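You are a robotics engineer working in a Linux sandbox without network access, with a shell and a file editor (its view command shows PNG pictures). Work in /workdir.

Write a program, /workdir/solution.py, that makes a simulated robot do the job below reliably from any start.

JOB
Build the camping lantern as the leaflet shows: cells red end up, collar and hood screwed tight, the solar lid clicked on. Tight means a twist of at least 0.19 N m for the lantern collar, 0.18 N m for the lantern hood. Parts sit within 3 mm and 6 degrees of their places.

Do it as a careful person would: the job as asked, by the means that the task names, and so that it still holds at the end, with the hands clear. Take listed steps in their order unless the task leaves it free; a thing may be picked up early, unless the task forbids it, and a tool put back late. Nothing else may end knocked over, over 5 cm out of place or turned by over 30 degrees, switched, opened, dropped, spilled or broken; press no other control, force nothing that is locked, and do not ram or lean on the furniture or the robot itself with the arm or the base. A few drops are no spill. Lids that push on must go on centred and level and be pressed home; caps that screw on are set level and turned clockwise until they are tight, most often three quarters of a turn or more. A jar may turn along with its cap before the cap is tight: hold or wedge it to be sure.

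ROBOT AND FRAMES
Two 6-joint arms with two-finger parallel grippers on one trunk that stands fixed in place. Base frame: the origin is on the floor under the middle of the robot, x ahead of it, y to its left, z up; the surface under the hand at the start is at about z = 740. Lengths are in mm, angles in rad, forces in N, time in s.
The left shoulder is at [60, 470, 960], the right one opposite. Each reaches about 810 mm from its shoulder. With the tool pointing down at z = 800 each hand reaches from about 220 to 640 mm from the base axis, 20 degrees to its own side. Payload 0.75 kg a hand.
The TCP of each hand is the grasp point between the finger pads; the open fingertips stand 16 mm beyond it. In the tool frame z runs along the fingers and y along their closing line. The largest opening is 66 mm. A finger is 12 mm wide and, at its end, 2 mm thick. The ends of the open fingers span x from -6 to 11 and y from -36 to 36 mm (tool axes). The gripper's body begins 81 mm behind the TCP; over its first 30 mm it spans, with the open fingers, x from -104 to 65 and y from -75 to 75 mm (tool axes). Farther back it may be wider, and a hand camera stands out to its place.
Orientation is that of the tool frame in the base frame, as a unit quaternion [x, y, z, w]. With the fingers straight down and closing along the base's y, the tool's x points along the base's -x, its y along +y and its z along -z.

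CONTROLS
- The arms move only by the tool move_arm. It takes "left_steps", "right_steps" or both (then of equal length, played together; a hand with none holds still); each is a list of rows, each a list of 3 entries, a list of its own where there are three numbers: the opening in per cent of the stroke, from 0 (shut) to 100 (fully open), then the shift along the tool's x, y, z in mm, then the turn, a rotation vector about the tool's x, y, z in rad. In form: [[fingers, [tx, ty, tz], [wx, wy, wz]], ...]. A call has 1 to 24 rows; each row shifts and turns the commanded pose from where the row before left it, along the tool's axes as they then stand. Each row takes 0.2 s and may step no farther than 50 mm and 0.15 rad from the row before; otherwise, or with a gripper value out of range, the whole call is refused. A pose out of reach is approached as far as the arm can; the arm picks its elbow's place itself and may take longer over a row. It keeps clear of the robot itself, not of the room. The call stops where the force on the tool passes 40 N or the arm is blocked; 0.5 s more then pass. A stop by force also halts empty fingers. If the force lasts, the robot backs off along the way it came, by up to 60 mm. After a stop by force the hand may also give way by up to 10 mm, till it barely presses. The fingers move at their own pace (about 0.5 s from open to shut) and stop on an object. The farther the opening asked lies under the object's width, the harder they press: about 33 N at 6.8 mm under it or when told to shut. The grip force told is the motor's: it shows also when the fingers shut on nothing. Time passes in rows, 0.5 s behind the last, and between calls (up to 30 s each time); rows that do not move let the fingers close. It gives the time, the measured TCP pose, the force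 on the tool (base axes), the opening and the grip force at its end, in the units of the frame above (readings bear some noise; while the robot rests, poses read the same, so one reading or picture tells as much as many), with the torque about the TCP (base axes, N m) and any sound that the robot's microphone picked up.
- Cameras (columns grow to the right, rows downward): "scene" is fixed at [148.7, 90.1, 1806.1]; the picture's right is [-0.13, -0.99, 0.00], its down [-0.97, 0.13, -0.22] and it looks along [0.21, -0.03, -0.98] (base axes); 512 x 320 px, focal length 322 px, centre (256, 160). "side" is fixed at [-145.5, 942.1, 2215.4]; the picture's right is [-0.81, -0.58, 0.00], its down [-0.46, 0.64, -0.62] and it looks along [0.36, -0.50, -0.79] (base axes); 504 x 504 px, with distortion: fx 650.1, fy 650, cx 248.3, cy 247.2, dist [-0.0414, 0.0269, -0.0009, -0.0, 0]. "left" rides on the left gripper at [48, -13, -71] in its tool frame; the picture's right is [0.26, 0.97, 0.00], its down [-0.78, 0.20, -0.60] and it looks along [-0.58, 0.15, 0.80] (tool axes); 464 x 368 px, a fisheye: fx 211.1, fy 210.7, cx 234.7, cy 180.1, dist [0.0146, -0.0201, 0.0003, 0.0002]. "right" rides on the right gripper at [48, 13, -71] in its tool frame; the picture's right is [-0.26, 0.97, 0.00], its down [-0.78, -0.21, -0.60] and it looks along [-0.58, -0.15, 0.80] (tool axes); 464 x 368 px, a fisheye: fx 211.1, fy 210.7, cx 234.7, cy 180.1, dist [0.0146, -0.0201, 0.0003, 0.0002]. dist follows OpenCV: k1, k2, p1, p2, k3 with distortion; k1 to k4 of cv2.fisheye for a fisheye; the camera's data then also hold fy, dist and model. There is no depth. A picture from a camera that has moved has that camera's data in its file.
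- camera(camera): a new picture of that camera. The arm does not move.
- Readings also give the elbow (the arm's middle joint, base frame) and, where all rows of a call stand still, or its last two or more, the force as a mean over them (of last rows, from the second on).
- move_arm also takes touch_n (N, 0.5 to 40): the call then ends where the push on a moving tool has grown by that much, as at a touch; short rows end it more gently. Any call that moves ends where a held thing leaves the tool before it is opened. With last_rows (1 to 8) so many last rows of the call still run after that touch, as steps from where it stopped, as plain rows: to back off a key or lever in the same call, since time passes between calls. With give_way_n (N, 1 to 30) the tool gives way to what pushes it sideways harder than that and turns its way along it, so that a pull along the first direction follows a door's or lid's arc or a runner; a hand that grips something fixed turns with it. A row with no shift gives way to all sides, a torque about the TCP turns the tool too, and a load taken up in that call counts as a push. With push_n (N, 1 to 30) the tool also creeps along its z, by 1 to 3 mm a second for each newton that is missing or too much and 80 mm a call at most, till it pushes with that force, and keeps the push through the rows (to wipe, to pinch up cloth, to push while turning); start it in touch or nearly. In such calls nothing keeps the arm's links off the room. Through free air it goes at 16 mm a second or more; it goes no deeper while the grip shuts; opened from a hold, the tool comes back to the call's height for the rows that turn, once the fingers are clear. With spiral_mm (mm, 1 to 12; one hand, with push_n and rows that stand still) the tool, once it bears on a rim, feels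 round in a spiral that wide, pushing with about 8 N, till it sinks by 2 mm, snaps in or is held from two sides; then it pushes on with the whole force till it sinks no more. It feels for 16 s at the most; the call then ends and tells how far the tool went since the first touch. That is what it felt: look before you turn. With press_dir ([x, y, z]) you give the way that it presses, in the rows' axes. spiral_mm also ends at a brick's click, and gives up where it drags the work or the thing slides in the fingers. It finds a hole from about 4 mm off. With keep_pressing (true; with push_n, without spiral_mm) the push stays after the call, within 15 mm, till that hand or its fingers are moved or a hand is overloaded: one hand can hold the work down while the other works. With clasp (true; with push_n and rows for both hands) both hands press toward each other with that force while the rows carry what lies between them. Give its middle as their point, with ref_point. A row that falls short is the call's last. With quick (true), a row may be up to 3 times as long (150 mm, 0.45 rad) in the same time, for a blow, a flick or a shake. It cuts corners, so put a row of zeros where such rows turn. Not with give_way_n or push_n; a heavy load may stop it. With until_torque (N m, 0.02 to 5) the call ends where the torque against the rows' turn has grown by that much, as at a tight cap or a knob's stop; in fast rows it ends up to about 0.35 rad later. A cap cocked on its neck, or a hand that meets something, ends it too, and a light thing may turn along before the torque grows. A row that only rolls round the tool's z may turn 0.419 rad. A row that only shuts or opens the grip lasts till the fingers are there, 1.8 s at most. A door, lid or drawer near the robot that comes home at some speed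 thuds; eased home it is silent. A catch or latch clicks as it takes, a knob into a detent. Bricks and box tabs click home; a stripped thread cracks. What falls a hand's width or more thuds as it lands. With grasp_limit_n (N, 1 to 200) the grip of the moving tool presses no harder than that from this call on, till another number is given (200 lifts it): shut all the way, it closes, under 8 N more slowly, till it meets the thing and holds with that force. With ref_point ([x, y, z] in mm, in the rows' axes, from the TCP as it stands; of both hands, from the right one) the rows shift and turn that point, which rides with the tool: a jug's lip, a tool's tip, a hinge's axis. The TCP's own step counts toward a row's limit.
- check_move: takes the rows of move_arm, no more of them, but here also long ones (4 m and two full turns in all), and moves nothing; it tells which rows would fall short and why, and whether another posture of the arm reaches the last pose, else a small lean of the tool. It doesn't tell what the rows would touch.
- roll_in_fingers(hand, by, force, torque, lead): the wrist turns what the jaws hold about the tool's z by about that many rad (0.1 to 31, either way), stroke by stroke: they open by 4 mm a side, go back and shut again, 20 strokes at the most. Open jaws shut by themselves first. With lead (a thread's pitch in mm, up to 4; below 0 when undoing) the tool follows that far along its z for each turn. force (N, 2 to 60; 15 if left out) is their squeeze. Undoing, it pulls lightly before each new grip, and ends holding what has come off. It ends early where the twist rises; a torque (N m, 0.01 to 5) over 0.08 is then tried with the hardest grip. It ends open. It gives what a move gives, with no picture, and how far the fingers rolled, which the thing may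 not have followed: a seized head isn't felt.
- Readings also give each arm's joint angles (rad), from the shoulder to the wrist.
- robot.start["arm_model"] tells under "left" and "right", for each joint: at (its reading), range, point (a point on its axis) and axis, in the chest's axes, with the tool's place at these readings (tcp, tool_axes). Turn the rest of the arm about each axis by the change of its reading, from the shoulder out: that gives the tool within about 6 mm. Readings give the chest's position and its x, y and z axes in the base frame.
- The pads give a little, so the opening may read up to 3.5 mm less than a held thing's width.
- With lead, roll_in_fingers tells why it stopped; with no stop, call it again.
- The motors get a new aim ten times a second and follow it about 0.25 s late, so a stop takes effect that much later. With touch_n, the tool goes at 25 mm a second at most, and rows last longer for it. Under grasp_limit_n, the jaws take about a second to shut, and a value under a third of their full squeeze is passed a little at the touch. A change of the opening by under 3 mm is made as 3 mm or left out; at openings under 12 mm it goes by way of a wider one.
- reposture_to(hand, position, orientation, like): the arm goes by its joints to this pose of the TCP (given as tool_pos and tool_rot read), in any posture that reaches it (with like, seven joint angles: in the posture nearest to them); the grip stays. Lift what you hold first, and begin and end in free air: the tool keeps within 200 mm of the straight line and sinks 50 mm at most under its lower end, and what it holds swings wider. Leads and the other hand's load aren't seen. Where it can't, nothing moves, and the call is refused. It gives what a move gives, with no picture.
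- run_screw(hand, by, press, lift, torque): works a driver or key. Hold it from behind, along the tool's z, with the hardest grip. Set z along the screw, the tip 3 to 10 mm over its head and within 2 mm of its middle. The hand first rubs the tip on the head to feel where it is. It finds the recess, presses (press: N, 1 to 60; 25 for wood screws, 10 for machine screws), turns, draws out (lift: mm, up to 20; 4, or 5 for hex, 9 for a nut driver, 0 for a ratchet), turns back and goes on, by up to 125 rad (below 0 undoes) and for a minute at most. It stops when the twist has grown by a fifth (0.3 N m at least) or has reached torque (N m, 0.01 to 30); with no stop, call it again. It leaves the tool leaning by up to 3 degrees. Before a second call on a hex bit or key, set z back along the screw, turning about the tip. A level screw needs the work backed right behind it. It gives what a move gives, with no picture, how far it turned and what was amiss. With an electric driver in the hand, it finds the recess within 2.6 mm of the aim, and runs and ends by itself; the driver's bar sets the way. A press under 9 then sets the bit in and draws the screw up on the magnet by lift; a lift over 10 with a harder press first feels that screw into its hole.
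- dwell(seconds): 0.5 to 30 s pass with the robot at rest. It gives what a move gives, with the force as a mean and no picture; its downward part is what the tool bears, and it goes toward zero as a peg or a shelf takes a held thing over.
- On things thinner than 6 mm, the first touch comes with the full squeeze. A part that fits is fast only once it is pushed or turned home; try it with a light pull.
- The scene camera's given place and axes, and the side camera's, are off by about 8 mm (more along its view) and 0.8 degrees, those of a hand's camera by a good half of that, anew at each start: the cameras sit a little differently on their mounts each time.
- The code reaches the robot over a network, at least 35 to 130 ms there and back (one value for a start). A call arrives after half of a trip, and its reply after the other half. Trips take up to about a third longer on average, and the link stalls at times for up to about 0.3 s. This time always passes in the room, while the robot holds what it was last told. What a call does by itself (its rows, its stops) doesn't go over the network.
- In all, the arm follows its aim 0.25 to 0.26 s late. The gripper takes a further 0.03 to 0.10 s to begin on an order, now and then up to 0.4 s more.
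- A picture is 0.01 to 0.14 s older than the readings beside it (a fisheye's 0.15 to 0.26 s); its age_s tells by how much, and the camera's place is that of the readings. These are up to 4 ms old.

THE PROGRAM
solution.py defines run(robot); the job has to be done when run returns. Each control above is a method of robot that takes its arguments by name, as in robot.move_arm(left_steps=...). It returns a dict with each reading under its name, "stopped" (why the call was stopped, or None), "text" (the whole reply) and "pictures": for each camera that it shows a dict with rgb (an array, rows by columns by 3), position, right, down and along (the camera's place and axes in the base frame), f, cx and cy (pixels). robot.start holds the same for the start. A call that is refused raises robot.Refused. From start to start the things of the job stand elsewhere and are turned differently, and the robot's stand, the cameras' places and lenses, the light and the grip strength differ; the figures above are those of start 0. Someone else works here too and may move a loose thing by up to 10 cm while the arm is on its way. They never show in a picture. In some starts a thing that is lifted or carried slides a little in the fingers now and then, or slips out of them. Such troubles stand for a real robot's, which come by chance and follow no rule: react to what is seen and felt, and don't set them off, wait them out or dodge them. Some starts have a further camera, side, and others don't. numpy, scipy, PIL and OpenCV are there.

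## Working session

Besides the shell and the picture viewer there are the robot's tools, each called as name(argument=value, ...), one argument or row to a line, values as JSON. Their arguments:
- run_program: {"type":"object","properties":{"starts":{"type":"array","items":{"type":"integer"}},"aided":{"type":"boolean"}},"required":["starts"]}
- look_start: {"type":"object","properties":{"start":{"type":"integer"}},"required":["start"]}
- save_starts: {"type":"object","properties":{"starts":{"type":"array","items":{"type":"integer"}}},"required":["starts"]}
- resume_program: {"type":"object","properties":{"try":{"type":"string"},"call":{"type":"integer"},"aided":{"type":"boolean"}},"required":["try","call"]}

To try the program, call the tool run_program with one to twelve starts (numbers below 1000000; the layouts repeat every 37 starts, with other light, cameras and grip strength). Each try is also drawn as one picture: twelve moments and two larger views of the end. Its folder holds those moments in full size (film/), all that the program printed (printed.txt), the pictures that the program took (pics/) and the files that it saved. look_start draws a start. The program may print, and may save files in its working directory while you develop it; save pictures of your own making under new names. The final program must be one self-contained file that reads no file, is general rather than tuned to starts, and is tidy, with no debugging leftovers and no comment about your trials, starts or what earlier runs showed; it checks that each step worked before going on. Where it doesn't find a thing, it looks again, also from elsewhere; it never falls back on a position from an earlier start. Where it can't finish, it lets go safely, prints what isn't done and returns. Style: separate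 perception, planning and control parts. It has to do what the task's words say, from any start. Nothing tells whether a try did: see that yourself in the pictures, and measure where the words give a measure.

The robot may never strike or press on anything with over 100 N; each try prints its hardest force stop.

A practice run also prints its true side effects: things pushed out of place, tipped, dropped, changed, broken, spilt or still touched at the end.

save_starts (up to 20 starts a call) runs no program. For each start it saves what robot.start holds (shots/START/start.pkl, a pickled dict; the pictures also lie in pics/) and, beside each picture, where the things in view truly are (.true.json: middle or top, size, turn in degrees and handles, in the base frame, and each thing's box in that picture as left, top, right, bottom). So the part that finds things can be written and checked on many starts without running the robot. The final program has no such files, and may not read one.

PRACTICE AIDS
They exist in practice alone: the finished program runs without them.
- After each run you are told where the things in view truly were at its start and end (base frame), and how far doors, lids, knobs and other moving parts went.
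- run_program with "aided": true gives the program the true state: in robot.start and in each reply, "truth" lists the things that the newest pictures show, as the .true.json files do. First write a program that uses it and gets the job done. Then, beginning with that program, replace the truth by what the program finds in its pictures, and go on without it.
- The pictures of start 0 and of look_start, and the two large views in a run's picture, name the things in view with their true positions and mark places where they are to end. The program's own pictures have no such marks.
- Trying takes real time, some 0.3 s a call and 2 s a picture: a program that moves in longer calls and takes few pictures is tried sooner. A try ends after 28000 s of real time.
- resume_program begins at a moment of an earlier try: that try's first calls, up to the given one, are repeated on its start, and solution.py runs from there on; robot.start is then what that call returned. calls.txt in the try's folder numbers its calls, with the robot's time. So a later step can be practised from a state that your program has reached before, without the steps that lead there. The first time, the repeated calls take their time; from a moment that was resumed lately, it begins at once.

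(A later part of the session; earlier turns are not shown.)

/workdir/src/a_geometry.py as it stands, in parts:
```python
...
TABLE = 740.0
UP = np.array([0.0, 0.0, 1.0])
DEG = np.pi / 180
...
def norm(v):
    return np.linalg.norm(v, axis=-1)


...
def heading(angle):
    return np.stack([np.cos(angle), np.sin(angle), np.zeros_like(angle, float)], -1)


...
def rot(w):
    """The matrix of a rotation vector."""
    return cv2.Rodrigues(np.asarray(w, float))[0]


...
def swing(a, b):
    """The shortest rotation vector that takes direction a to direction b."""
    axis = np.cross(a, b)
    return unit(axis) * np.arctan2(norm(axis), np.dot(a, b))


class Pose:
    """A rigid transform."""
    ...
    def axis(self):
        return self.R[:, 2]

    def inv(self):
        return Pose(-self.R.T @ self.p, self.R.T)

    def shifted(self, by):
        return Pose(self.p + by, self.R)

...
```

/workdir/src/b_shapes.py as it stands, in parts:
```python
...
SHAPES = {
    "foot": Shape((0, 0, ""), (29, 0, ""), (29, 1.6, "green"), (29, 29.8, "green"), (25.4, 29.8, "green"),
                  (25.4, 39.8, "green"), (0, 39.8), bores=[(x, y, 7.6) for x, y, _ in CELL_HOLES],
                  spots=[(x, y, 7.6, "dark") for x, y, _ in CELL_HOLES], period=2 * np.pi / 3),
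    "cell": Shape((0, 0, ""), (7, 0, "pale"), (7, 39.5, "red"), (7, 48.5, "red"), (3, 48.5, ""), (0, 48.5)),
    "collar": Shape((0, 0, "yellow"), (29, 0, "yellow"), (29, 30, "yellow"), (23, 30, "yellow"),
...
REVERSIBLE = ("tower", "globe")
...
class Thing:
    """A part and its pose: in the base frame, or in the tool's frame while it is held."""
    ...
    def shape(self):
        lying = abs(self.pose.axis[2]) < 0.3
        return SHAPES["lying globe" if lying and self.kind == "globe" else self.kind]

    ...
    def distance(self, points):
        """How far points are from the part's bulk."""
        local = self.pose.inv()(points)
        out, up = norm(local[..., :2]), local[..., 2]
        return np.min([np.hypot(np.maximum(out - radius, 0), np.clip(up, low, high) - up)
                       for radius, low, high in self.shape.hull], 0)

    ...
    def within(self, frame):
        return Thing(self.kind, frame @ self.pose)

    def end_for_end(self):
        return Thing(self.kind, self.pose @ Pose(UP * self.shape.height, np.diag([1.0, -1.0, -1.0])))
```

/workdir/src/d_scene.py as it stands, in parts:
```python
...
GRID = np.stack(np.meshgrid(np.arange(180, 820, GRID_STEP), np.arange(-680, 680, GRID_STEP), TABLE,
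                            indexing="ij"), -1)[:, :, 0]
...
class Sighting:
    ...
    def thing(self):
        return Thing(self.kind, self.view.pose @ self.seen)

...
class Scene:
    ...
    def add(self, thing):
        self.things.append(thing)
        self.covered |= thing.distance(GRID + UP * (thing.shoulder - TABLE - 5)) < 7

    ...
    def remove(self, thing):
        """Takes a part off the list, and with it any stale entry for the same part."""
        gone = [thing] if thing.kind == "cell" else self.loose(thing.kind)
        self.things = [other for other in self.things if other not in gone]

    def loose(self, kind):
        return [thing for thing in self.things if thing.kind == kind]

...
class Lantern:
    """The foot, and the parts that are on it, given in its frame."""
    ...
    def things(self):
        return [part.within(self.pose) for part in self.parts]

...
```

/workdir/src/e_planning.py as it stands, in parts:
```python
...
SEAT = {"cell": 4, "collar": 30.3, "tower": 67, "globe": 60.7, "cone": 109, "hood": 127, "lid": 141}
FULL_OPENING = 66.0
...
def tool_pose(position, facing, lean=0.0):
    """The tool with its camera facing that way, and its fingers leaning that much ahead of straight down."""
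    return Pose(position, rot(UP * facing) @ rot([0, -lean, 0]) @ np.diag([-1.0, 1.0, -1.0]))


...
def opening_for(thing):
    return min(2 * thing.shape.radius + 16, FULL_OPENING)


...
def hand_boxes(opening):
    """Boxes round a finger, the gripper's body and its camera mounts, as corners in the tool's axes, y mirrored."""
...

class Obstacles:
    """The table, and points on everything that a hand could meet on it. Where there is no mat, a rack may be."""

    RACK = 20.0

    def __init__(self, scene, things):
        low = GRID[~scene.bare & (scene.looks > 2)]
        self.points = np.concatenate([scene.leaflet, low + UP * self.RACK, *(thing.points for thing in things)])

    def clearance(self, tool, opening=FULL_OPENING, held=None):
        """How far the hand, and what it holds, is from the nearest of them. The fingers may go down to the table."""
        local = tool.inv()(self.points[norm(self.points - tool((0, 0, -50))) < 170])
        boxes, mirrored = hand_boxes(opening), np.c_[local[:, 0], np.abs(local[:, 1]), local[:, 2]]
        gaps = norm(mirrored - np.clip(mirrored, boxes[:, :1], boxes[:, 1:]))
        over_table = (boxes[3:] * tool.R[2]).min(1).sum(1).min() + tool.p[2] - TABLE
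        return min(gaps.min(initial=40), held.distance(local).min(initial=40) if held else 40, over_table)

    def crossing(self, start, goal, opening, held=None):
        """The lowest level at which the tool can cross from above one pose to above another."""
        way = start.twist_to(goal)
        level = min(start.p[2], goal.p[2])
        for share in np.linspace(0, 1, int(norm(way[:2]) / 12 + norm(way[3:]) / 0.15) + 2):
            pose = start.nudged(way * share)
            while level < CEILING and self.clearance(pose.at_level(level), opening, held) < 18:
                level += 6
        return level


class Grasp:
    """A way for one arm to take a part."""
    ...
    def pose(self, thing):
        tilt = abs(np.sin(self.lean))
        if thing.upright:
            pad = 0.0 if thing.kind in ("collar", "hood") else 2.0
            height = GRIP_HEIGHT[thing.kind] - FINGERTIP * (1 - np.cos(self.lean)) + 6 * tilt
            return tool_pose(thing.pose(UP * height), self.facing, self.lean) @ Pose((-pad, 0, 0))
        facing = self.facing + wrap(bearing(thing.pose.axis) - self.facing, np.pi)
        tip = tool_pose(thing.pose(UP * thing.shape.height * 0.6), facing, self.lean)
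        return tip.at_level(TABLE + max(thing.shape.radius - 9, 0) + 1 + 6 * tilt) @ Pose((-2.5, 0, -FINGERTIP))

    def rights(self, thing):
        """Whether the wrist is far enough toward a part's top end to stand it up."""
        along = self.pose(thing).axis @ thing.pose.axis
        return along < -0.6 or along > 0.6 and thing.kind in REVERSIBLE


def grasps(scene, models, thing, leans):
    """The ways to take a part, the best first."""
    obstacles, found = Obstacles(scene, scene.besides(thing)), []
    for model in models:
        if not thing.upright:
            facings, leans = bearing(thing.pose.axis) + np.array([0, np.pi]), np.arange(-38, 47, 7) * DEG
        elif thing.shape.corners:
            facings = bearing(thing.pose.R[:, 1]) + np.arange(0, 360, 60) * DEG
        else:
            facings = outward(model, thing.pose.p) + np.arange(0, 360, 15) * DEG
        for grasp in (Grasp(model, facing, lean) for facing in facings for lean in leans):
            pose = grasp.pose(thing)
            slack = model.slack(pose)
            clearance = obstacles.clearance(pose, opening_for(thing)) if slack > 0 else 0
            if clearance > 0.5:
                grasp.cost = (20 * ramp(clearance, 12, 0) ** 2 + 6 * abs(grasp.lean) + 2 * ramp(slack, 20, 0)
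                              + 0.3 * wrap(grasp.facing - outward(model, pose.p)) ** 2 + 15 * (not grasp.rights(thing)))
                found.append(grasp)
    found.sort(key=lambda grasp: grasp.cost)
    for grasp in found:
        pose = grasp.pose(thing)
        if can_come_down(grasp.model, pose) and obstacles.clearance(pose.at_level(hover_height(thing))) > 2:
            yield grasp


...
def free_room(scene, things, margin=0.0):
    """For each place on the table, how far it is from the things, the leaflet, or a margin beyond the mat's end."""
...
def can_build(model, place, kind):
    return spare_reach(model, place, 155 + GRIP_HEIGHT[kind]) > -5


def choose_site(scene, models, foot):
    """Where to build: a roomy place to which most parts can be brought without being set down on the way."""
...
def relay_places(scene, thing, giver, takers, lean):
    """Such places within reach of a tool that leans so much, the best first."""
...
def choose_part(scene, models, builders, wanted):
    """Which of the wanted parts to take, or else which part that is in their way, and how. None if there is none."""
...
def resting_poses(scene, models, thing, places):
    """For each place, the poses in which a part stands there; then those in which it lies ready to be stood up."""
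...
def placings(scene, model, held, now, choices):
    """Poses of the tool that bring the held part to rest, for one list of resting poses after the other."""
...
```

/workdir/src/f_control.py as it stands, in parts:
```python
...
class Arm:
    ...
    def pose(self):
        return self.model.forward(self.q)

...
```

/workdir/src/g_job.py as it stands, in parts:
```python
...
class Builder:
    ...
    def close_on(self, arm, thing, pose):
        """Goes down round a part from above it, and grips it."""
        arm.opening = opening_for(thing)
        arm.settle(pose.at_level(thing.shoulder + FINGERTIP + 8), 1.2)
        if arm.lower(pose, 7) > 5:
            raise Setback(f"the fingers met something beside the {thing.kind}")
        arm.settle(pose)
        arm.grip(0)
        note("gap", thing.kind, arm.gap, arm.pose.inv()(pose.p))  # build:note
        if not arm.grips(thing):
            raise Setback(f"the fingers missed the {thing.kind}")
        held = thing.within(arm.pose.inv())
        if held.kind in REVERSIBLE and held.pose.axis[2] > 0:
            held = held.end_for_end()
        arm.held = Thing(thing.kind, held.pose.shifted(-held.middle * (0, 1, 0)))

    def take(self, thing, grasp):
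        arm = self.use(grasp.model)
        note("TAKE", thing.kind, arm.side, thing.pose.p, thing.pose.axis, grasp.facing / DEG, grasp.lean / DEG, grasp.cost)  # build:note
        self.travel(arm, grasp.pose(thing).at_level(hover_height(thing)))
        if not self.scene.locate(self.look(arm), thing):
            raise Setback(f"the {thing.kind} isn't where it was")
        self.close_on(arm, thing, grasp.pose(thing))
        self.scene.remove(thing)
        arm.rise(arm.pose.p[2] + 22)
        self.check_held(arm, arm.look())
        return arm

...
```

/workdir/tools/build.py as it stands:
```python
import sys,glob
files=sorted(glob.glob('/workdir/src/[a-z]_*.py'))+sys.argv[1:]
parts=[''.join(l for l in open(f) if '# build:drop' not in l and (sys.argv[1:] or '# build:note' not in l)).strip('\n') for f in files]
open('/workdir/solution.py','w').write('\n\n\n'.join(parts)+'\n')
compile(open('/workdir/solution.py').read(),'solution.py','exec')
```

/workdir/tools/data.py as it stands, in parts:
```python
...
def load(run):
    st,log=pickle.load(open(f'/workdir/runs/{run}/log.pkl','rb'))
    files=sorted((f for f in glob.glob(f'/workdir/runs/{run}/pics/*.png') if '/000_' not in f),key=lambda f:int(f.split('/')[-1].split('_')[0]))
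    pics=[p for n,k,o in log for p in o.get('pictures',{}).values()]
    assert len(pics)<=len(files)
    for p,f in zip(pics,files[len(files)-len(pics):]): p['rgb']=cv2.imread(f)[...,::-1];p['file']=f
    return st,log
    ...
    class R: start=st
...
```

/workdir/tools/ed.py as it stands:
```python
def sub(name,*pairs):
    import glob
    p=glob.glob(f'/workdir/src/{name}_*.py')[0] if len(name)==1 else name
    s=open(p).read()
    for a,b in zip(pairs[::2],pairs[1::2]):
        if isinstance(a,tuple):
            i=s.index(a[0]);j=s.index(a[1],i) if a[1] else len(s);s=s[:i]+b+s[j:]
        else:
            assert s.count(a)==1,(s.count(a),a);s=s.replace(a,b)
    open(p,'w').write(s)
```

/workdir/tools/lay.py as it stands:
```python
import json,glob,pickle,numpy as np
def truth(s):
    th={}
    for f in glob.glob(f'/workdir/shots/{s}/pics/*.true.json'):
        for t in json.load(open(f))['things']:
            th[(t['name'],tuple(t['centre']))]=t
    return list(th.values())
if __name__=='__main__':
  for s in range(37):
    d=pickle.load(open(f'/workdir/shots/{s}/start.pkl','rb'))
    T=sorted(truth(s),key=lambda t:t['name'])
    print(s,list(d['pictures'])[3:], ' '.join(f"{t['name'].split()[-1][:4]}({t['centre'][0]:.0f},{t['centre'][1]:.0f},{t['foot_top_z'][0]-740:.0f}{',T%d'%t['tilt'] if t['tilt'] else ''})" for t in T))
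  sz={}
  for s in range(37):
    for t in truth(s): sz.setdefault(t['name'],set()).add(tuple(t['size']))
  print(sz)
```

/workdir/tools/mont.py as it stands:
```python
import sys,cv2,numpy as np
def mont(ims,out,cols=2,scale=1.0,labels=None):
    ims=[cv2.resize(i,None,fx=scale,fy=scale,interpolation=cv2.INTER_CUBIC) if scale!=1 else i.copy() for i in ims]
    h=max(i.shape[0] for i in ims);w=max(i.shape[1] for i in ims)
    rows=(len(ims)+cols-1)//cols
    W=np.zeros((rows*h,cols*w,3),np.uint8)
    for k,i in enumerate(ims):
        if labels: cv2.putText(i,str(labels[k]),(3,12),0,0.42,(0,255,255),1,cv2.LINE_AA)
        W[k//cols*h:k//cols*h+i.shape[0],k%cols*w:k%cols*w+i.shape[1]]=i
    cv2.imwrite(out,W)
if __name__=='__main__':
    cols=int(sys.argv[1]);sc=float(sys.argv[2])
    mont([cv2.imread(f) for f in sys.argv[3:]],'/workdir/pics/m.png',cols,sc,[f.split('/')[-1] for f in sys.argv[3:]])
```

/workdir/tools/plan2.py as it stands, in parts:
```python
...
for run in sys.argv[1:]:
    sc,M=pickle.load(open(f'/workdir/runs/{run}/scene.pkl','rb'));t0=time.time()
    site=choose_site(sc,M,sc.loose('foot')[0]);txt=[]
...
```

```bash
cd /workdir/tools && cat > /tmp/e1.py <<'EOF'
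from ed import sub
sub('e',
'''class Obstacles:
''','''def over_table(tool, opening=FULL_OPENING):
    """How high the hand is over the table, leaving out the ends of its fingers."""
    return (hand_boxes(opening)[3:] * tool.R[2]).min(1).sum(1).min() + tool.p[2] - TABLE


def as_held(thing, tool):
    """A part in the frame of a tool that shuts on it. Where either end may be up, the top is toward the wrist."""
    held = thing.within(tool.inv())
    if held.kind in REVERSIBLE and held.pose.axis[2] > 0:
        held = held.end_for_end()
    return Thing(thing.kind, held.pose.shifted(-held.middle * (0, 1, 0)))


class Obstacles:
''',
'''        over_table = (boxes[3:] * tool.R[2]).min(1).sum(1).min() + tool.p[2] - TABLE
        return min(gaps.min(initial=40), held.distance(local).min(initial=40) if held else 40, over_table)
''','''        to_held = held.distance(local).min(initial=40) if held else 40
        return min(gaps.min(initial=40), to_held, over_table(tool, opening))
''',
'''        tip = tool_pose(thing.pose(UP * thing.shape.height * 0.6), facing, self.lean)
''','''        tip = tool_pose(thing.middle - heading(facing) * 7 * np.sin(self.lean), facing, self.lean)
''',
('''        """Whether the wrist is far enough toward''','''

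def grasps('''),'''        """Whether a part taken this way can be stood on the table, with the hand well clear of that."""
        standing = Pose(UP * TABLE) @ as_held(thing, self.pose(thing)).pose.inv()
        return thing.upright or standing.axis[2] < -0.6 and over_table(standing) > 8
''')
sub('g',('''        held = thing.within(arm.pose.inv())
        if held.kind in REV''','''
    def take('''),'''        arm.held = as_held(thing, arm.pose)
''')
EOF
PYTHONPATH=. python3 /tmp/e1.py; cat > /tmp/t1.py <<'EOF'
from data import *
for kind in ('cell','tower','globe'):
  for flip in (0,np.pi):
    r=SHAPES[kind].width/2
    t=Thing(kind,Pose((400,0,TABLE+r),rot(swing(UP,heading(flip)))))
    for lean in (-45,-38,-31,32,39,46,53):
        g=Grasp(None,0,lean*DEG);p=g.pose(t);st=Pose(UP*TABLE)@as_held(t,p).pose.inv()
        if st.axis[2]<0: print(kind,round(flip),lean,'grasp over',round(over_table(p,opening_for(t)),1),'standing over',round(over_table(st),1),'tcp',round(st.p[2]-TABLE,1),'tip',round(st((0,0,16.3))[2]-TABLE,1),g.rights(t))
EOF
PYTHONPATH=. python3 /tmp/t1.py; grep -h "TAKE\|SET\|RIGHTED\|inhand" ../runs/016_start208/notes.txt | cut -c1-200 | sed -n 15,50p
```

```text
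224 inhand 0.75 96 [ 0.07 -0.    0.18  0.   -0.25 -0.14] [27.23  0.43  8.32]
233 TAKE globe left [546.27 201.55 766.44] [0.88 0.47 0.  ] 28.26 39.0 17.04
247 inhand 0.54 92 [-0.01  0.01  0.28 -0.    0.69 -0.49] [-17.96  -0.03  28.02]
247 SET globe [575.03 182.02 766.08] [0.03 1.   0.01] [-0.03 -0.63 -0.78]
251 inhand 0.66 92 [ 0.41 -0.1   0.2   0.    0.2   0.16] [-17.54  -0.13  28.21]
261 TAKE globe left [574.95 181.38 766.08] [0.03 1.   0.01] 268.15 39.0 13.47
276 inhand 0.5 94 [ 0.64  0.17 -0.48 -0.01 -0.26 -0.66] [-27.94   0.16  35.18]
276 SET globe [576. 212. 740.] [ 0. -0.  1.] [-0.01 -0.77 -0.63]
281 inhand 1.0 58 [-0.73  0.16  1.16  0.   -0.42  0.27] [-28.67   0.32  36.34]
290 TAKE globe left [577.13 211.57 740.  ] [ 0. -0.  1.] -26.56 0.0 1.08
312 inhand 0.79 53 [ 0.2  -0.06 -0.21  0.25  0.11 -0.04] [ 2.07 -0.06 54.96]
312 RIGHTED globe
312 SET globe [576. 212. 740.] [ 0. -0.  1.] [ 0.  0. -1.]
315 inhand 0.81 53 [ 0.05 -0.09 -0.04  0.09  0.03 -0.02] [ 2.12 -0.15 54.92]
324 TAKE tower left [547.26 288.42 739.91] [0. 0. 1.] 292.36 0.0 0.2
338 inhand 0.91 43 [ 0.14 -0.03  0.22  0.09  0.18 -0.94] [ 2.08 -0.07 33.3 ]
343 SETBACK injected
353 TAKE tower left [566.17 271.63 750.46] [ 0.2   0.98 -0.  ] 258.59 39.0 13.81
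368 inhand 0.53 43 [-0.11 -0.07 -0.1  -0.09  0.04 -0.09] [-18.39  -0.14  28.38]
368 SET tower [559.74 268.46 749.06] [0.21 0.98 0.  ] [-0.14 -0.62 -0.78]
371 inhand 0.56 43 [ 0.24 -0.22  0.23 -0.1   0.41  0.52] [-18.15  -0.36  28.6 ]
380 TAKE tower left [560.56 268.45 749.06] [0.21 0.98 0.  ] 257.7 39.0 13.82
383 SETBACK the tower isn't where it was
393 TAKE tower left [559.24 267.82 750.45] [ 0.22  0.98 -0.  ] 257.22 39.0 13.83
406 inhand 0.57 44 [-0.05 -0.25 -0.41 -0.12 -0.03  0.48] [-18.31  -0.37  29.18]
406 SET tower [547.75 264.46 749.08] [0.21 0.98 0.  ] [-0.13 -0.61 -0.78]
409 inhand 0.61 44 [ 0.04 -0.27  0.11 -0.15  0.14  0.64] [-18.28  -0.64  29.29]
418 TAKE tower left [548.33 264.36 749.08] [0.21 0.98 0.  ] 257.74 39.0 13.82
434 inhand 0.58 43 [ 0.01 -0.06 -0.74 -0.12 -0.11  0.19] [-18.53  -0.07  28.36]
434 SET tower [547.73 264.46 749.12] [ 0.21  0.98 -0.  ] [-0.13 -0.61 -0.78]
437 inhand 0.6 43 [ 0.32 -0.18 -0.33 -0.08  0.2   0.18] [-18.21  -0.24  28.03]
446 TAKE tower left [547.31 264.1  749.12] [ 0.21  0.98 -0.  ] 257.67 39.0 13.82
458 inhand 0.56 43 [-0.49 -0.06 -0.51 -0.1   0.52 -0.13] [-18.36  -0.14  28.47]
458 SET tower [547.92 264.42 748.94] [0.2  0.98 0.01] [-0.12 -0.62 -0.78]
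461 inhand 0.58 43 [ 0.16 -0.05 -0.21 -0.09  0.05  0.04] [-18.2   -0.19  28.25]
471 TAKE tower left [547.92 264.53 748.94] [0.2  0.98 0.01] 258.22 39.0 13.81Traceback (most recent call last):
  File "/tmp/t1.py", line 1, in <module>
    from data import *
  File "/workdir/tools/data.py", line 5, in <module>
    from f_control import *
  File "/workdir/src/f_control.py", line 1, in <module>
    from e_planning import *  # build:drop
    ^^^^^^^^^^^^^^^^^^^^^^^^
  File "/workdir/src/e_planning.py", line 1, in <module>
    from d_scene import *  # build:drop
    ^^^^^^^^^^^^^^^^^^^^^
  File "/workdir/src/d_scene.py", line 1, in <module>
    from c_vision import *  # build:drop
    ^^^^^^^^^^^^^^^^^^^^^^
  File "/workdir/src/c_vision.py", line 1, in <module>
    from b_shapes import *  # build:drop
    ^^^^^^^^^^^^^^^^^^^^^^
  File "/workdir/src/b_shapes.py", line 1, in <module>
    from a_geometry import *  # build:drop
    ^^^^^^^^^^^^^^^^^^^^^^^^
  File "/workdir/src/a_geometry.py", line 9, in <module>
    import cv2
ModuleNotFoundError: No module named 'cv2'
```

```bash
cd /workdir/tools && PYTHONPATH=.:$PYTHONPATH python3 /tmp/t1.py
```

```text
cell 0 -45 grasp over -4.8 standing over 38.3 tcp 42.5 tip 31.0 True
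cell 0 -38 grasp over 11.9 standing over 25.5 tcp 40.6 tip 30.5 True
cell 0 -31 grasp over 28.4 standing over 12.7 tcp 38.4 tip 30.0 False
cell 3 32 grasp over 34.5 standing over -13.4 tcp 34.5 tip 25.8 False
cell 3 39 grasp over 24.1 standing over 4.0 tcp 37.0 tip 26.7 False
cell 3 46 grasp over 12.6 standing over 21.7 tcp 39.3 tip 27.5 True
cell 3 53 grasp over 1.0 standing over 39.5 tcp 41.4 tip 28.3 True
tower 0 -45 grasp over -3.3 standing over 34.0 tcp 38.2 tip 26.7 True
tower 0 -38 grasp over 13.4 standing over 21.2 tcp 36.3 tip 26.3 True
tower 0 -31 grasp over 29.9 standing over 8.5 tcp 34.1 tip 25.7 False
tower 0 32 grasp over 36.0 standing over -17.7 tcp 30.2 tip 21.6 False
tower 0 39 grasp over 25.6 standing over -0.3 tcp 32.7 tip 22.5 False
tower 0 46 grasp over 14.1 standing over 17.4 tcp 35.0 tip 23.3 True
tower 0 53 grasp over 2.5 standing over 35.2 tcp 37.1 tip 24.1 True
tower 3 -45 grasp over -3.3 standing over 34.0 tcp 38.2 tip 26.7 True
tower 3 -38 grasp over 13.4 standing over 21.2 tcp 36.3 tip 26.3 True
tower 3 -31 grasp over 29.9 standing over 8.5 tcp 34.1 tip 25.7 False
tower 3 32 grasp over 36.0 standing over -17.7 tcp 30.2 tip 21.6 False
tower 3 39 grasp over 25.6 standing over -0.3 tcp 32.7 tip 22.5 False
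tower 3 46 grasp over 14.1 standing over 17.4 tcp 35.0 tip 23.3 True
tower 3 53 grasp over 2.5 standing over 35.2 tcp 37.1 tip 24.1 True
globe 0 -45 grasp over 12.7 standing over 44.0 tcp 48.2 tip 36.7 True
globe 0 -38 grasp over 29.4 standing over 31.2 tcp 46.3 tip 36.3 True
globe 0 -31 grasp over 45.9 standing over 18.5 tcp 44.1 tip 35.7 False
globe 0 32 grasp over 52.0 standing over -7.7 tcp 40.2 tip 31.6 False
globe 0 39 grasp over 41.6 standing over 9.7 tcp 42.7 tip 32.5 True
globe 0 46 grasp over 30.1 standing over 27.4 tcp 45.0 tip 33.3 True
globe 0 53 grasp over 18.5 standing over 45.2 tcp 47.1 tip 34.1 True
globe 3 -45 grasp over 12.7 standing over 44.0 tcp 48.2 tip 36.7 True
globe 3 -38 grasp over 29.4 standing over 31.2 tcp 46.3 tip 36.3 True
globe 3 -31 grasp over 45.9 standing over 18.5 tcp 44.1 tip 35.7 False
globe 3 32 grasp over 52.0 standing over -7.7 tcp 40.2 tip 31.6 False
globe 3 39 grasp over 41.6 standing over 9.7 tcp 42.7 tip 32.5 True
globe 3 46 grasp over 30.1 standing over 27.4 tcp 45.0 tip 33.3 True
globe 3 53 grasp over 18.5 standing over 45.2 tcp 47.1 tip 34.1 True
```

```bash
cd /workdir/tools && cat > plan3.py <<'EOF'
from data import *
from multiprocessing import Pool
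def one(a):
    run,seed=a
    rng=np.random.default_rng(seed);txt=[]
    for kind in ('cell','tower','globe'):
        sc,M=pickle.load(open(f'/workdir/runs/{run}/scene.pkl','rb'))
        foot=sc.loose('foot')[0];site=choose_site(sc,M,foot);sc.remove(foot);sc.lantern=Lantern(Pose(site))
        for k in ('cell','collar','tower','globe'):
            for t in sc.loose(k): sc.remove(t)
            if k==kind: break
            sc.lantern.parts.append(Thing(k,Pose(UP*SEAT[k])))
        ok=GRID[(free_room(sc,sc.everything)>45)&(np.abs(GRID[...,1])<330)&(GRID[...,0]<570)]
        p=ok[rng.integers(len(ok))];way=heading(rng.uniform(0,6.28));S=SHAPES[kind]
        sc.add(Thing(kind,Pose(p+UP*S.width/2-way*S.height/2,rot(swing(UP,way)))))
        B=[m for m in M if can_build(m,site,kind)];s=kind[:3]+'%d,%d:'%tuple(p[:2])
        for hop in range(6):
            c=choose_part(sc,M,B,sc.loose(kind))
            if c is None: s+='NOGRASP';break
            thing,g=c
            sc.things.remove(thing);now=g.pose(thing);held=as_held(thing,now);thing=held.within(now);slant=norm(swing(held.pose.axis,-UP))
            s+=('' if thing.kind==kind else thing.kind)+'LR'[M.index(g.model)]+('%d'%round(g.lean/DEG) if g.lean else '')
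            if thing.kind==kind and g.model in B and slant<3.5*DEG: break
            p=next(placings(sc,g.model,held,now,resting_poses(sc,M,thing,relay_places(sc,thing,g.model,B,slant))),None)
            if p is None: s+='NOPLACE';break
            sc.add(held.within(p));s+='>%s>'%('up' if sc.things[-1].upright else 'lie')
        else: s+='LOOP'
        txt.append(s)
    return run[9:]+' '+' | '.join(txt)
runs=sorted(os.path.basename(os.path.dirname(f)) for f in glob.glob('/workdir/runs/*/scene.pkl'))
with Pool(os.cpu_count()) as P:
    for r in P.imap(one,[(r,i) for i,r in enumerate(runs)]): print(r)
EOF
time timeout 560 python3 plan3.py
```

```text
0 cel532,220:L46>up>L | tow492,-288:R-3>lie>R46>up>R | glo308,-144:R39>up>R
16 cel452,304:L-38>up>L | tow456,20:R18>lie>L-38>up>L | glo508,-156:R39>up>L
17 cel516,112:L4>lie>L46>up>L | tow404,-284:R46>up>R | glo464,148:L-38>up>L
23 cel540,-56:R25>lie>R-38>up>L | tow412,-276:R46>up>L | glo556,-12:R39>up>L
26 cel540,-292:R46>up>R | tow564,-92:R46>up>R | glo568,-236:R4>lie>R39>up>R
28 cel472,-76:R-38>up>R | tow504,-36:R46>up>R | glo476,164:L39>up>L
31 cel492,24:L18>lie>L-38>up>L | tow512,-32:L32>lie>L-38>up>L | glo520,40:L39>up>L
34 cel556,252:L-3>lie>L-38>up>R | tow504,16:L32>lie>L-38>up>R16>up>R | glo540,56:L39>up>R
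4 cel532,292:L-3>lie>L46>up>L | tow464,-184:R46>up>R | glo508,108:L4>lie>L46>up>L
49 cel364,68:L-3>lie>L46>up>L | tow476,260:L46>up>L | glo432,-164:R39>up>L
61 cel480,264:L-3>lie>L46>up>L | tow536,180:L46>up>L | glo420,52:L39>up>L
70 cel340,256:L-3>lie>R-38>up>R | tow336,280:L46>up>R | glo488,320:L39>up>R
101 cel484,-184:R-3>lie>R46>up>L | tow392,-140:R46>up>L | glo380,-72:R-38>up>L
102 cel520,164:L-3>lie>L46>up>L | tow516,-168:R46>up>R | glo528,308:L39>up>L
103 cel352,-140:R-3>lie>R-38>up>L | tow532,112:L-38>up>L | glo428,-224:R46>up>L
104 cel552,-116:NOGRASP | tow508,-204:R-38>up>R | glo384,-304:R-38>up>R
113 cel500,276:L-3>lie>L-38>up>L | tow512,232:L-3>lie>L-38>up>L | glo500,-232:R46>up>L
114 cel504,-176:R-3>lie>R46>up>L | tow540,144:L4>lie>L-38>up>L | glo516,296:L39>up>L
116 cel520,164:L-3>lie>L-38>up>L | tow412,60:L46>up>L | glo420,-32:R-3>lie>R39>up>R
117 cel504,20:L18>lie>R-38>up>R | tow432,-276:R-38>up>R | glo552,-36:L46>up>L
23 cel552,196:L4>lie>L46>up>L | tow452,-136:R-3>lie>R-38>up>L | glo448,-268:R39>up>L
34 cel436,-196:R11>lie>R-38>up>R | tow536,-12:R-38>up>R | glo444,32:L39>up>R
41 cel540,148:L-38>up>L | tow472,308:L-38>up>L | glo420,320:L-38>up>L
53 cel300,232:L-3>lie>L-38>up>L | tow488,52:R32>lie>L46>up>L | glo472,256:L-38>up>L
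179 cel480,56:L11>lie>L-38>up>L | tow476,-16:R11>lie>R-38>up>L | glo380,-292:R-38>up>L
182 cel480,-160:R-3>lie>R-38>up>R | tow416,-220:R46>up>R | glo484,-328:R46>up>R
real	1m0.317s
user	1m43.229s
sys	0m10.819s
```

```bash
cd /workdir/tools && cat > /tmp/e2.py <<'EOF'
from ed import sub
sub('d','''sighting.fit.support > 0.85:''','''sighting.fit.support > (0.85 if thing.upright else 0.6):''')
EOF
PYTHONPATH=. python3 /tmp/e2.py; cd ..; python3 tools/build.py dev/tip.py dev/rec.py; cat dev/rec.py; cat tools/inj.py tools/events.py
```

```text
import pickle, traceback
class Recorder:
    def __init__(s, robot):
        s.robot, s.start, s.Refused, s.log = robot, robot.start, robot.Refused, []
    def __getattr__(s, name):
        def call(**kw):
            o = getattr(s.robot, name)(**kw)
            s.log.append((name, kw, {**o, 'pictures': {c: {k: v for k, v in p.items() if k != 'rgb'} for c, p in o.get('pictures', {}).items()}})); return o
        return call
_run, _look, _init = run, Arm.look, Builder.__init__
REC, SNAPS, BUILDERS = None, [], []
Builder.__init__ = lambda s, r: (_init(s, r), BUILDERS.append(s))[0]
def _pack(t): return None if t is None else (t.kind, t.pose.p.copy(), t.pose.R.copy())
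def _mylook(a):
    v = _look(a); sc = BUILDERS[-1].scene
    SNAPS.append(dict(k=len(REC.log), side=a.side, errors=a.model.errors.copy(), mount=(a.model.mount.p, a.model.mount.R), balance=a.model.balance, q=a.q, gap=a.gap, held=_pack(a.held),
        things=sc and [_pack(t) for t in sc.things], lantern=sc and sc.lantern and ((sc.lantern.pose.p, sc.lantern.pose.R), [_pack(t) for t in sc.lantern.parts])))
    return v
Arm.look = _mylook
def note(*a):
    REC.notes.append((len(REC.log), ' '.join(str(np.round(x, 2)) if isinstance(x, (np.ndarray, float, np.floating)) else str(x) for x in a)))
def run(robot):
    global REC
    np.set_printoptions(suppress=True, linewidth=200)
    REC = r = Recorder(robot); r.notes = []
    try:
        _run(r)
    except Exception:
        print(traceback.format_exc()[-900:])
    finally:
        pickle.dump((dict(robot.start), r.log), open('log.pkl', 'wb'))
        pickle.dump(SNAPS, open('snap.pkl', 'wb'))
        open('notes.txt', 'w').write(''.join(f'{k} {t}\n' for k, t in r.notes))
import sys,glob,pickle
for d in sorted(glob.glob(f'/workdir/runs/{sys.argv[1]}*')):
    st,log=pickle.load(open(d+'/log.pkl','rb'));print(d.split('/')[-1])
    N=[l.strip() for l in open(d+'/notes.txt')];seen={}
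    for l in N:
        if 'INJECT' in l:
            k=int(l.split()[0]);kind=l.split()[2]
            T=[t for t in log[min(k+3,len(log)-1)][2].get('truth',[]) if kind in t['name'] and 'torch' not in t['name']]
            print('  ',l,[(tuple(round(x) for x in t['centre']),round(t['tilt'])) for t in T])
        if 'SETBACK' in l and 'injected' not in l:
            m=l.split(' ',2)[2];seen[m]=seen.get(m,0)+1
    print('  ',seen)
"""events.py runprefix...: true moves of things away from the hands, slides in the fingers, tilts"""
import sys,glob,pickle,numpy as np
from scipy.spatial.transform import Rotation
N=np.linalg.norm
for pre in sys.argv[1:]:
  for f in sorted(glob.glob(f'/workdir/runs/{pre}*/log.pkl')):
    st,log=pickle.load(open(f,'rb'));prev=None;out=[]
    for k,(n,kw,o) in enumerate(log,1):
        if n=='camera' or 'truth' not in o: continue
        T=[(t['name'].split()[-1],np.array(t['centre']),t['tilt']) for t in o['truth'] if 'torch' not in t['name'] and 'plug' not in t['name'] and 'leaf' not in t['name']]
        H={s:(np.array(o[s+'_tool_pos']),Rotation.from_quat(o[s+'_tool_rot']).as_matrix(),o[s+'_finger_force'],o[s+'_finger_gap']) for s in('left','right')}
        if prev:
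            for name,c,tilt in prev[0]:
                same=[t for t in T if t[0]==name]
                if len(same)!=sum(t[0]==name for t in prev[0]): continue
                now=min(same,key=lambda t:N(t[1]-c))
                s=min(H,key=lambda s:N(prev[1][s][0]-c));p0,R0,f0,g0=prev[1][s];p1,R1,f1,g1=H[s]
                if N(p0-c)>150 and N(now[1]-c)>4: out.append('%d t=%.0f MOVED %s %.0f (hand %.0f)'%(k,o['time_s'],name,N(now[1]-c),N(p0-c)))
                near=min(prev[0],key=lambda t:N(t[1]-p0-R0[:,2]*10))
                if f0>15 and g0>8 and near[1] is c and kw.get(s+'_steps',[[0]])[-1][0]==0:
                    e=p1+R1@R0.T@(c-p0);now=min(same,key=lambda t:N(t[1]-e))
                    if abs((now[1]-e)[2])>3.5 or g1<g0-5: out.append('%d t=%.0f SLID %s %s z%d tilt %d gap %.0f'%(k,o['time_s'],name,(now[1]-e).round(),c[2],now[2],g1))
        prev=T,H
    if out: print(f.split('/')[-2],*out[:8],sep='\n   ')
```

run_program(
  starts=[208,217,219,188,194,185],
  aided=true,
)

```text
start 208: the program ran to its end; ended at 839 s after 659 calls; force stops 0; side effects: none; picture: runs/017_start208/film.png
truly, at the start (base frame, mm): lantern foot middle [417.0, 65.0, 760.0], turned 19.0 degrees; lantern cell middle [473.0, 384.0, 765.0], turned 49.0 degrees; lantern cell middle [483.0, 275.0, 769.0], turned -90.0 degrees; lantern cell middle [528.0, 155.0, 765.0], turned -104.0 degrees; lamp tower middle [545.0, 288.0, 760.0], turned -129.0 degrees; lantern globe middle [620.0, -8.0, 770.0], turned -85.0 degrees; mirror cone middle [665.0, 168.0, 749.0], turned 79.0 degrees; lantern collar middle [509.0, 33.0, 793.0], turned -166.0 degrees; lantern hood middle [589.0, -185.0, 749.0], turned -21.0 degrees; solar lid middle [453.0,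 -63.0, 745.0], turned 97.0 degrees; orange plug middle [601.0, 596.0, 746.0], turned -90.0 degrees; lantern leaflet middle [831.0, 155.0, 873.0], turned -88.0 degrees
truly, at the end (base frame, mm): lantern foot middle [405.0, 116.0, 760.0], turned 11.0 degrees; lantern cell middle [455.0, 394.0, 765.0], turned -131.0 degrees; lantern cell middle [483.0, 275.0, 769.0], turned -90.0 degrees; lantern cell middle [528.0, 155.0, 765.0], turned -104.0 degrees; lamp tower middle [550.0, 284.0, 760.0], turned 30.0 degrees; lantern globe middle [575.0, 210.0, 770.0], turned -155.0 degrees; mirror cone middle [665.0, 168.0, 749.0], turned 79.0 degrees; lantern collar middle [509.0, 33.0, 793.0], turned -166.0 degrees; lantern hood middle [589.0, -185.0, 749.0], turned -21.0 degrees; solar lid middle [453.0, -63.0, 745.0], turned 97.0 degrees; green solar torch middle [440.0, -565.0, 764.0], turned -90.0 degrees; torch box lid flap middle [453.0, -687.0, 741.0], turned to -0.0 degrees (shut 90.0, open 0.0); orange plug middle [601.0, 596.0, 746.0], turned -90.0 degrees
truly, parts that move: torch box lid flap turns from 90 (shut) to 0 (open) degrees: -0 at the start, -0 to -0 on the way, -0 at the end; torch box lid turns from 90 (shut) to 0 (open) degrees: 0 at the start, 0 to 0 on the way, 0 at the end; torch box left lid wing turns from 90 (shut) to 0 (open) degrees: 0 at the start, 0 to 0 on the way, 0 at the end
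The lantern is built: collar and hood felt tight, and the lid clicked.

start 217: the program ran to its end; ended at 853 s after 645 calls; force stops 0; side effects: none; picture: runs/017_start217/film.png
truly, at the start (base frame, mm): lantern foot middle [413.0, -213.0, 760.0], turned 9.0 degrees; lantern cell middle [334.0, 210.0, 765.0], turned -9.0 degrees; lantern cell middle [496.0, 197.0, 765.0], turned 12.0 degrees; lantern cell middle [449.0, 114.0, 765.0], turned -133.0 degrees; lamp tower middle [354.0, -24.0, 760.0], turned -117.0 degrees; lantern globe middle [577.0, 147.0, 770.0], turned -119.0 degrees; mirror cone middle [602.0, -224.0, 749.0], turned 14.0 degrees; lantern collar middle [438.0, -77.0, 793.0], turned -65.0 degrees; lantern hood middle [509.0, -219.0, 749.0], turned -177.0 degrees; solar lid middle [472.0, 32.0, 745.0], turned 139.0 degrees; lantern leaflet middle [783.0, -6.0, 873.0], turned -89.0 degrees
truly, at the end (base frame, mm): lantern foot middle [358.0, -150.0, 760.0], turned -21.0 degrees; lantern cell middle [334.0, 210.0, 765.0], turned -9.0 degrees; lantern cell middle [496.0, 197.0, 765.0], turned 12.0 degrees; lantern cell middle [443.0, -254.0, 765.0], turned 175.0 degrees; lamp tower middle [353.0, 1.0, 760.0], turned -105.0 degrees; lantern globe middle [522.0, -124.0, 770.0], turned -59.0 degrees; mirror cone middle [602.0, -224.0, 749.0], turned 14.0 degrees; lantern collar middle [438.0, -77.0, 793.0], turned -65.0 degrees; lantern hood middle [509.0, -219.0, 749.0], turned -177.0 degrees; solar lid middle [472.0, 32.0, 745.0], turned 139.0 degrees; green solar torch middle [390.0, -614.0, 764.0], turned -90.0 degrees; torch box lid flap middle [403.0, -737.0, 741.0], turned to -0.0 degrees (shut 90.0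, open 0.0)
truly, parts that move: torch box lid flap turns from 90 (shut) to 0 (open) degrees: -0 at the start, -0 to -0 on the way, -0 at the end
The lantern is built: collar and hood felt tight, and the lid clicked.

start 219: the program ran to its end; ended at 931 s after 752 calls; force stops 0; side effects: none; picture: runs/017_start219/film.png
truly, at the start (base frame, mm): lantern foot middle [463.0, -149.0, 760.0], turned -80.0 degrees; lantern cell middle [478.0, 315.0, 765.0], turned -65.0 degrees; lantern cell middle [485.0, 98.0, 769.0], turned 18.0 degrees; lantern cell middle [599.0, -13.0, 765.0], turned -7.0 degrees; lamp tower middle [606.0, 145.0, 760.0], turned 87.0 degrees; lantern globe middle [420.0, -14.0, 770.0], turned -16.0 degrees; mirror cone middle [586.0, -119.0, 749.0], turned 107.0 degrees; lantern collar middle [603.0, 55.0, 793.0], turned 144.0 degrees; lantern hood middle [559.0, -247.0, 749.0], turned 16.0 degrees; solar lid middle [595.0, -376.0, 745.0], turned 137.0 degrees
truly, at the end (base frame, mm): lantern foot middle [407.0, -121.0, 760.0], turned -80.0 degrees; lantern cell middle [478.0, 315.0, 765.0], turned -65.0 degrees; lantern cell middle [606.0, -305.0, 765.0], turned 91.0 degrees; lantern cell middle [599.0, -13.0, 765.0], turned -7.0 degrees; lamp tower middle [401.0, -298.0, 760.0], turned -98.0 degrees; lantern globe middle [458.0, -242.0, 770.0], turned -96.0 degrees; mirror cone middle [502.0, -326.0, 749.0], turned 136.0 degrees; lantern collar middle [603.0, 55.0, 793.0], turned 144.0 degrees; lantern hood middle [559.0, -247.0, 749.0], turned 16.0 degrees; solar lid middle [595.0, -376.0, 745.0], turned 137.0 degrees; green solar torch middle [440.0, -665.0, 764.0], turned -90.0 degrees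; orange plug middle [601.0, 496.0, 746.0], turned -90.0 degrees
truly, parts that move: torch box lid flap turns from 90 (shut) to 0 (open) degrees: -0 at the start, -0 to -0 on the way, -0 at the end
The lantern is built: collar and hood felt tight, and the lid clicked.

start 188: the program ran to its end; ended at 785 s after 632 calls; force stops 0; side effects: none; picture: runs/017_start188/film.png
truly, at the start (base frame, mm): lantern foot middle [500.0, 390.0, 760.0], turned -3.0 degrees; lantern cell middle [360.0, 183.0, 765.0], turned -157.0 degrees; lantern cell middle [436.0, 181.0, 765.0], turned 168.0 degrees; lantern cell middle [496.0, 115.0, 765.0], turned 160.0 degrees; lamp tower middle [438.0, 137.0, 760.0], turned -141.0 degrees; lantern globe middle [461.0, 21.0, 770.0], turned -75.0 degrees; mirror cone middle [553.0, -108.0, 749.0], turned 72.0 degrees; lantern collar middle [517.0, 180.0, 793.0], turned -148.0 degrees; lantern hood middle [497.0, -267.0, 749.0], turned 168.0 degrees; solar lid middle [613.0, 51.0, 745.0], turned 166.0 degrees; orange plug middle [551.0, 596.0, 746.0], turned -90.0 degrees
truly, at the end (base frame, mm): lantern foot middle [358.0, 74.0, 760.0], turned -32.0 degrees; lantern cell middle [360.0, 183.0, 765.0], turned -157.0 degrees; lantern cell middle [436.0, 181.0, 765.0], turned 168.0 degrees; lantern cell middle [513.0, 118.0, 765.0], turned 59.0 degrees; lamp tower middle [502.0, 275.0, 760.0], turned 140.0 degrees; lantern globe middle [573.0, 251.0, 770.0], turned -177.0 degrees; mirror cone middle [553.0, -108.0, 749.0], turned 72.0 degrees; lantern collar middle [599.0, 160.0, 793.0], turned -139.0 degrees; lantern hood middle [497.0, -267.0, 749.0], turned 168.0 degrees; solar lid middle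 [613.0, 51.0, 745.0], turned 166.0 degrees; green solar torch middle [390.0, -564.0, 764.0], turned -90.0 degrees; torch box lid flap middle [403.0, -687.0, 741.0], turned to -0.0 degrees (shut 90.0, open 0.0); orange plug middle [551.0, 596.0, 746.0], turned -90.0 degrees
truly, parts that move: torch box lid flap turns from 90 (shut) to 0 (open) degrees: -0 at the start, -0 to -0 on the way, -0 at the end; torch box lid turns from 90 (shut) to 0 (open) degrees: 0 at the start, 0 to 0 on the way, 0 at the end; torch box left lid wing turns from 90 (shut) to 0 (open) degrees: 0 at the start, 0 to 0 on the way, 0 at the end
The lantern is built: collar and hood felt tight, and the lid clicked.

start 194: the program ran to its end; ended at 839 s after 664 calls; force stops 0; side effects: none; picture: runs/017_start194/film.png
truly, at the start (base frame, mm): lantern foot middle [316.0, 93.0, 760.0], turned -7.0 degrees; lantern cell middle [435.0, 353.0, 765.0], turned 31.0 degrees; lantern cell middle [395.0, -15.0, 765.0], turned 9.0 degrees; lantern cell middle [463.0, -41.0, 765.0], turned -107.0 degrees; lamp tower middle [523.0, 10.0, 760.0], turned 142.0 degrees; lantern globe middle [299.0, -41.0, 770.0], turned 17.0 degrees; mirror cone middle [445.0, -176.0, 749.0], turned -119.0 degrees; lantern collar middle [391.0, -79.0, 793.0], turned -84.0 degrees; lantern hood middle [543.0, -213.0, 749.0], turned 71.0 degrees; solar lid middle [384.0, -296.0, 745.0], turned -21.0 degrees; lantern leaflet middle [729.0, 25.0, 873.0], turned -91.0 degrees
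truly, at the end (base frame, mm): 
truly, parts that move: torch box lid flap turns from 90 (shut) to 0 (open) degrees: -0 at the start, -0 to -0 on the way, -0 at the end
Stopped, as no hand gets at the cell. Not done: cell, globe, globe.

start 185: the program ran to its end; ended at 718 s after 534 calls; force stops 0; side effects: none; picture: runs/017_start185/film.png
truly, at the start (base frame, mm): lantern foot middle [426.0, 98.0, 760.0], turned 64.0 degrees; lantern cell middle [396.0, 352.0, 769.0], turned -61.0 degrees; lantern cell middle [602.0, 178.0, 765.0], turned -147.0 degrees; lantern cell middle [569.0, 252.0, 765.0], turned 102.0 degrees; lamp tower middle [297.0, 344.0, 760.0], turned -165.0 degrees; lantern globe middle [372.0, -134.0, 770.0], turned -122.0 degrees; mirror cone middle [633.0, -249.0, 749.0], turned 179.0 degrees; lantern collar middle [458.0, 212.0, 793.0], turned -109.0 degrees; lantern hood middle [485.0, -124.0, 749.0], turned 18.0 degrees; solar lid middle [382.0, -266.0, 745.0], turned 106.0 degrees
truly, at the end (base frame, mm): 
truly, parts that move: torch box lid flap turns from 90 (shut) to 0 (open) degrees: -0 at the start, -0 to -0 on the way, -0 at the end; torch box right lid wing turns from 90 (shut) to 0 (open) degrees: 0 at the start, 0 to 0 on the way, 0 at the end; torch box lid turns from 90 (shut) to 0 (open) degrees: 0 at the start, 0 to 0 on the way, 0 at the end; torch box left lid wing turns from 90 (shut) to 0 (open) degrees: 0 at the start, 0 to 0 on the way, 0 at the end
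The lantern is built: collar and hood felt tight, and the lid clicked.
```

```bash
cd /workdir && python3 tools/inj.py 017; grep -h "INJECT\|TAKE\|SET\|FOUND\|FORGET\|locate" runs/017_start194/notes.txt | cut -c1-220 | tail -32
```

```text
017_start185
   159 INJECT globe 0 [ 363.38 -126.09  863.42] [((358, -119, 767), 90)]
   250 INJECT tower 0 [301.49 318.9  841.5 ] [((312, 327, 749), 90)]
   357 INJECT cell 0 [552.26 234.27 841.33] []
   457 INJECT globe 0 [346.44 -96.04 862.68] []
   {}
017_start188
   197 INJECT globe 0 [576.34 260.44 870.91] [((580, 277, 767), 90)]
   293 INJECT tower 0 [497.17 172.01 839.53] [((492, 165, 749), 90)]
   407 INJECT cell 0 [494.39 108.46 841.56] [((360, 183, 765), 0), ((436, 181, 765), 0), ((490, 108, 747), 90)]
   559 INJECT globe 0 [574.85 250.91 866.51] [((589, 260, 767), 90)]
   {}
017_start194
   198 INJECT globe 0 [320.04 -14.35 867.49] [((314, 4, 767), 90)]
   334 INJECT tower 0 [496.96 -93.39 839.01] [((505, -93, 749), 90)]
   505 INJECT cell 0 [401.42  -2.67 844.8 ] []
   {'no hand gets at the cell': 7}
017_start208
   217 INJECT globe 0 [571.36 211.61 866.78] [((560, 217, 767), 90)]
   385 INJECT tower 0 [551.93 289.55 841.78] []
   474 INJECT cell 0 [478.59 398.3  838.52] []
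   592 INJECT globe 0 [576.77 212.34 867.37] [((554, 210, 767), 90)]
   {"the foot isn't where it was": 1, "the globe isn't where it was": 1}
017_start217
   215 INJECT globe 0 [ 521.79 -125.53  866.36] [((532, -134, 767), 90)]
   304 INJECT tower 0 [349.38 -15.19 837.5 ] [((345, -15, 749), 90)]
   469 INJECT cell 0 [404.88  -8.75 843.33] [((334, 210, 765), 0), ((496, 197, 765), 0), ((402, -8, 747), 90)]
   577 INJECT globe 0 [ 520.24 -121.73  868.69] [((519, -130, 767), 90)]
   {}
017_start219
   161 INJECT globe 0 [ 464.69 -240.92  862.63] [((453, -255, 767), 90)]
   280 INJECT tower 0 [ 527.92 -170.04  840.55] [((520, -172, 749), 90)]
   546 INJECT cell 0 [ 539.06 -150.4   842.08] [((478, 315, 765), 0), ((530, -148, 747), 90), ((599, -13, 765), 0)]
   685 INJECT globe 0 [ 459.4  -238.54  864.66] [((453, -231, 767), 90)]
   {"the tower isn't where it was": 2}
434 SET tower [496. -92. 740.] [-0.  0.  1.] [ 0.02 -0.09 -1.  ]
446 TAKE tower right [496.12 -93.27 740.  ] [-0.  0.  1.] 344.61 0.0 0.82
450 locate tower 0.62 0.92 [ 0.87 -5.42  0.26]
464 SET tower [496. -92. 740.] [-0.  0.  1.] [ 0.01  0.   -1.  ]
476 TAKE cell right [395.05 -17.26 740.78] [0. 0. 1.] 308.5 0.0 1.0
480 locate cell 0.92 0.92 [-0.07 -0.4  -0.41]
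505 INJECT cell 0 [401.42  -2.67 844.8 ]
505 SETBACK injected
539 FOUND {'cell'} 10 cone[ 444. -178.  740.] cell[463. -44. 741.] collar[390. -81. 740.] lid[ 382. -298.  740.] hood[ 541. -216.  740.] cell[437. 350. 741.] globe[325.   1. 740.] tower[496. -91. 740.] cell[419.   3. 747
540 TAKE globe right [324.89   0.9  740.  ] [0. 0. 1.] 60.64 0.0 0.0
543 locate globe 1.0 1.0 [ 0.98  1.82 -0.1 ]
555 SET globe [316.  48. 740.] [0. 0. 1.] [ 0.  0. -1.]
567 FORGET cell [462.75 -44.47 740.7 ]
567 SETBACK no hand gets at the cell
576 FOUND {'cell'} 2 cone[ 444. -178.  740.] collar[390. -81. 740.] lid[ 382. -298.  740.] hood[ 541. -216.  740.] cell[437. 350. 741.] tower[496. -91. 740.] cell[419.   3. 747.] globe[316.  48. 740.] cell[463. -45. 740.
576 FORGET cell [436.82 350.02 741.28]
576 SETBACK no hand gets at the cell
600 FOUND {'cell'} 7 cone[ 444. -178.  740.] collar[390. -81. 740.] lid[ 382. -298.  740.] hood[ 541. -216.  740.] tower[496. -91. 740.] cell[419.   3. 747.] globe[316.  48. 740.] cell[463. -45. 740.] cell[438. 351. 740.
600 FORGET cell [418.65   2.75 746.97]
600 SETBACK no hand gets at the cell
621 FOUND {'cell'} 6 cone[ 444. -178.  740.] collar[390. -81. 740.] lid[ 382. -298.  740.] hood[ 541. -216.  740.] tower[496. -91. 740.] globe[316.  48. 740.] cell[463. -45. 740.] cell[438. 351. 740.] cell[419.   3. 747.
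621 FORGET cell [463.36 -45.1  739.97]
621 SETBACK no hand gets at the cell
630 FOUND {'cell'} 2 cone[ 444. -178.  740.] collar[390. -81. 740.] lid[ 382. -298.  740.] hood[ 541. -216.  740.] tower[496. -91. 740.] globe[316.  48. 740.] cell[438. 351. 740.] cell[419.   3. 747.] cell[463. -45. 740.
630 FORGET cell [437.6  351.4  739.97]
630 SETBACK no hand gets at the cell
645 FOUND {'cell'} 4 cone[ 444. -178.  740.] collar[390. -81. 740.] lid[ 382. -298.  740.] hood[ 541. -216.  740.] tower[496. -91. 740.] globe[316.  48. 740.] cell[419.   3. 747.] cell[463. -45. 740.] cell[437. 351. 740.
645 FORGET cell [418.69   3.04 746.97]
645 SETBACK no hand gets at the cell
660 FOUND {'cell'} 4 cone[ 444. -178.  740.] collar[390. -81. 740.] lid[ 382. -298.  740.] hood[ 541. -216.  740.] tower[496. -91. 740.] globe[316.  48. 740.] cell[463. -45. 740.] cell[437. 351. 740.] cell[418.   4. 747.
660 FORGET cell [462.69 -44.65 739.98]
660 SETBACK no hand gets at the cell
```

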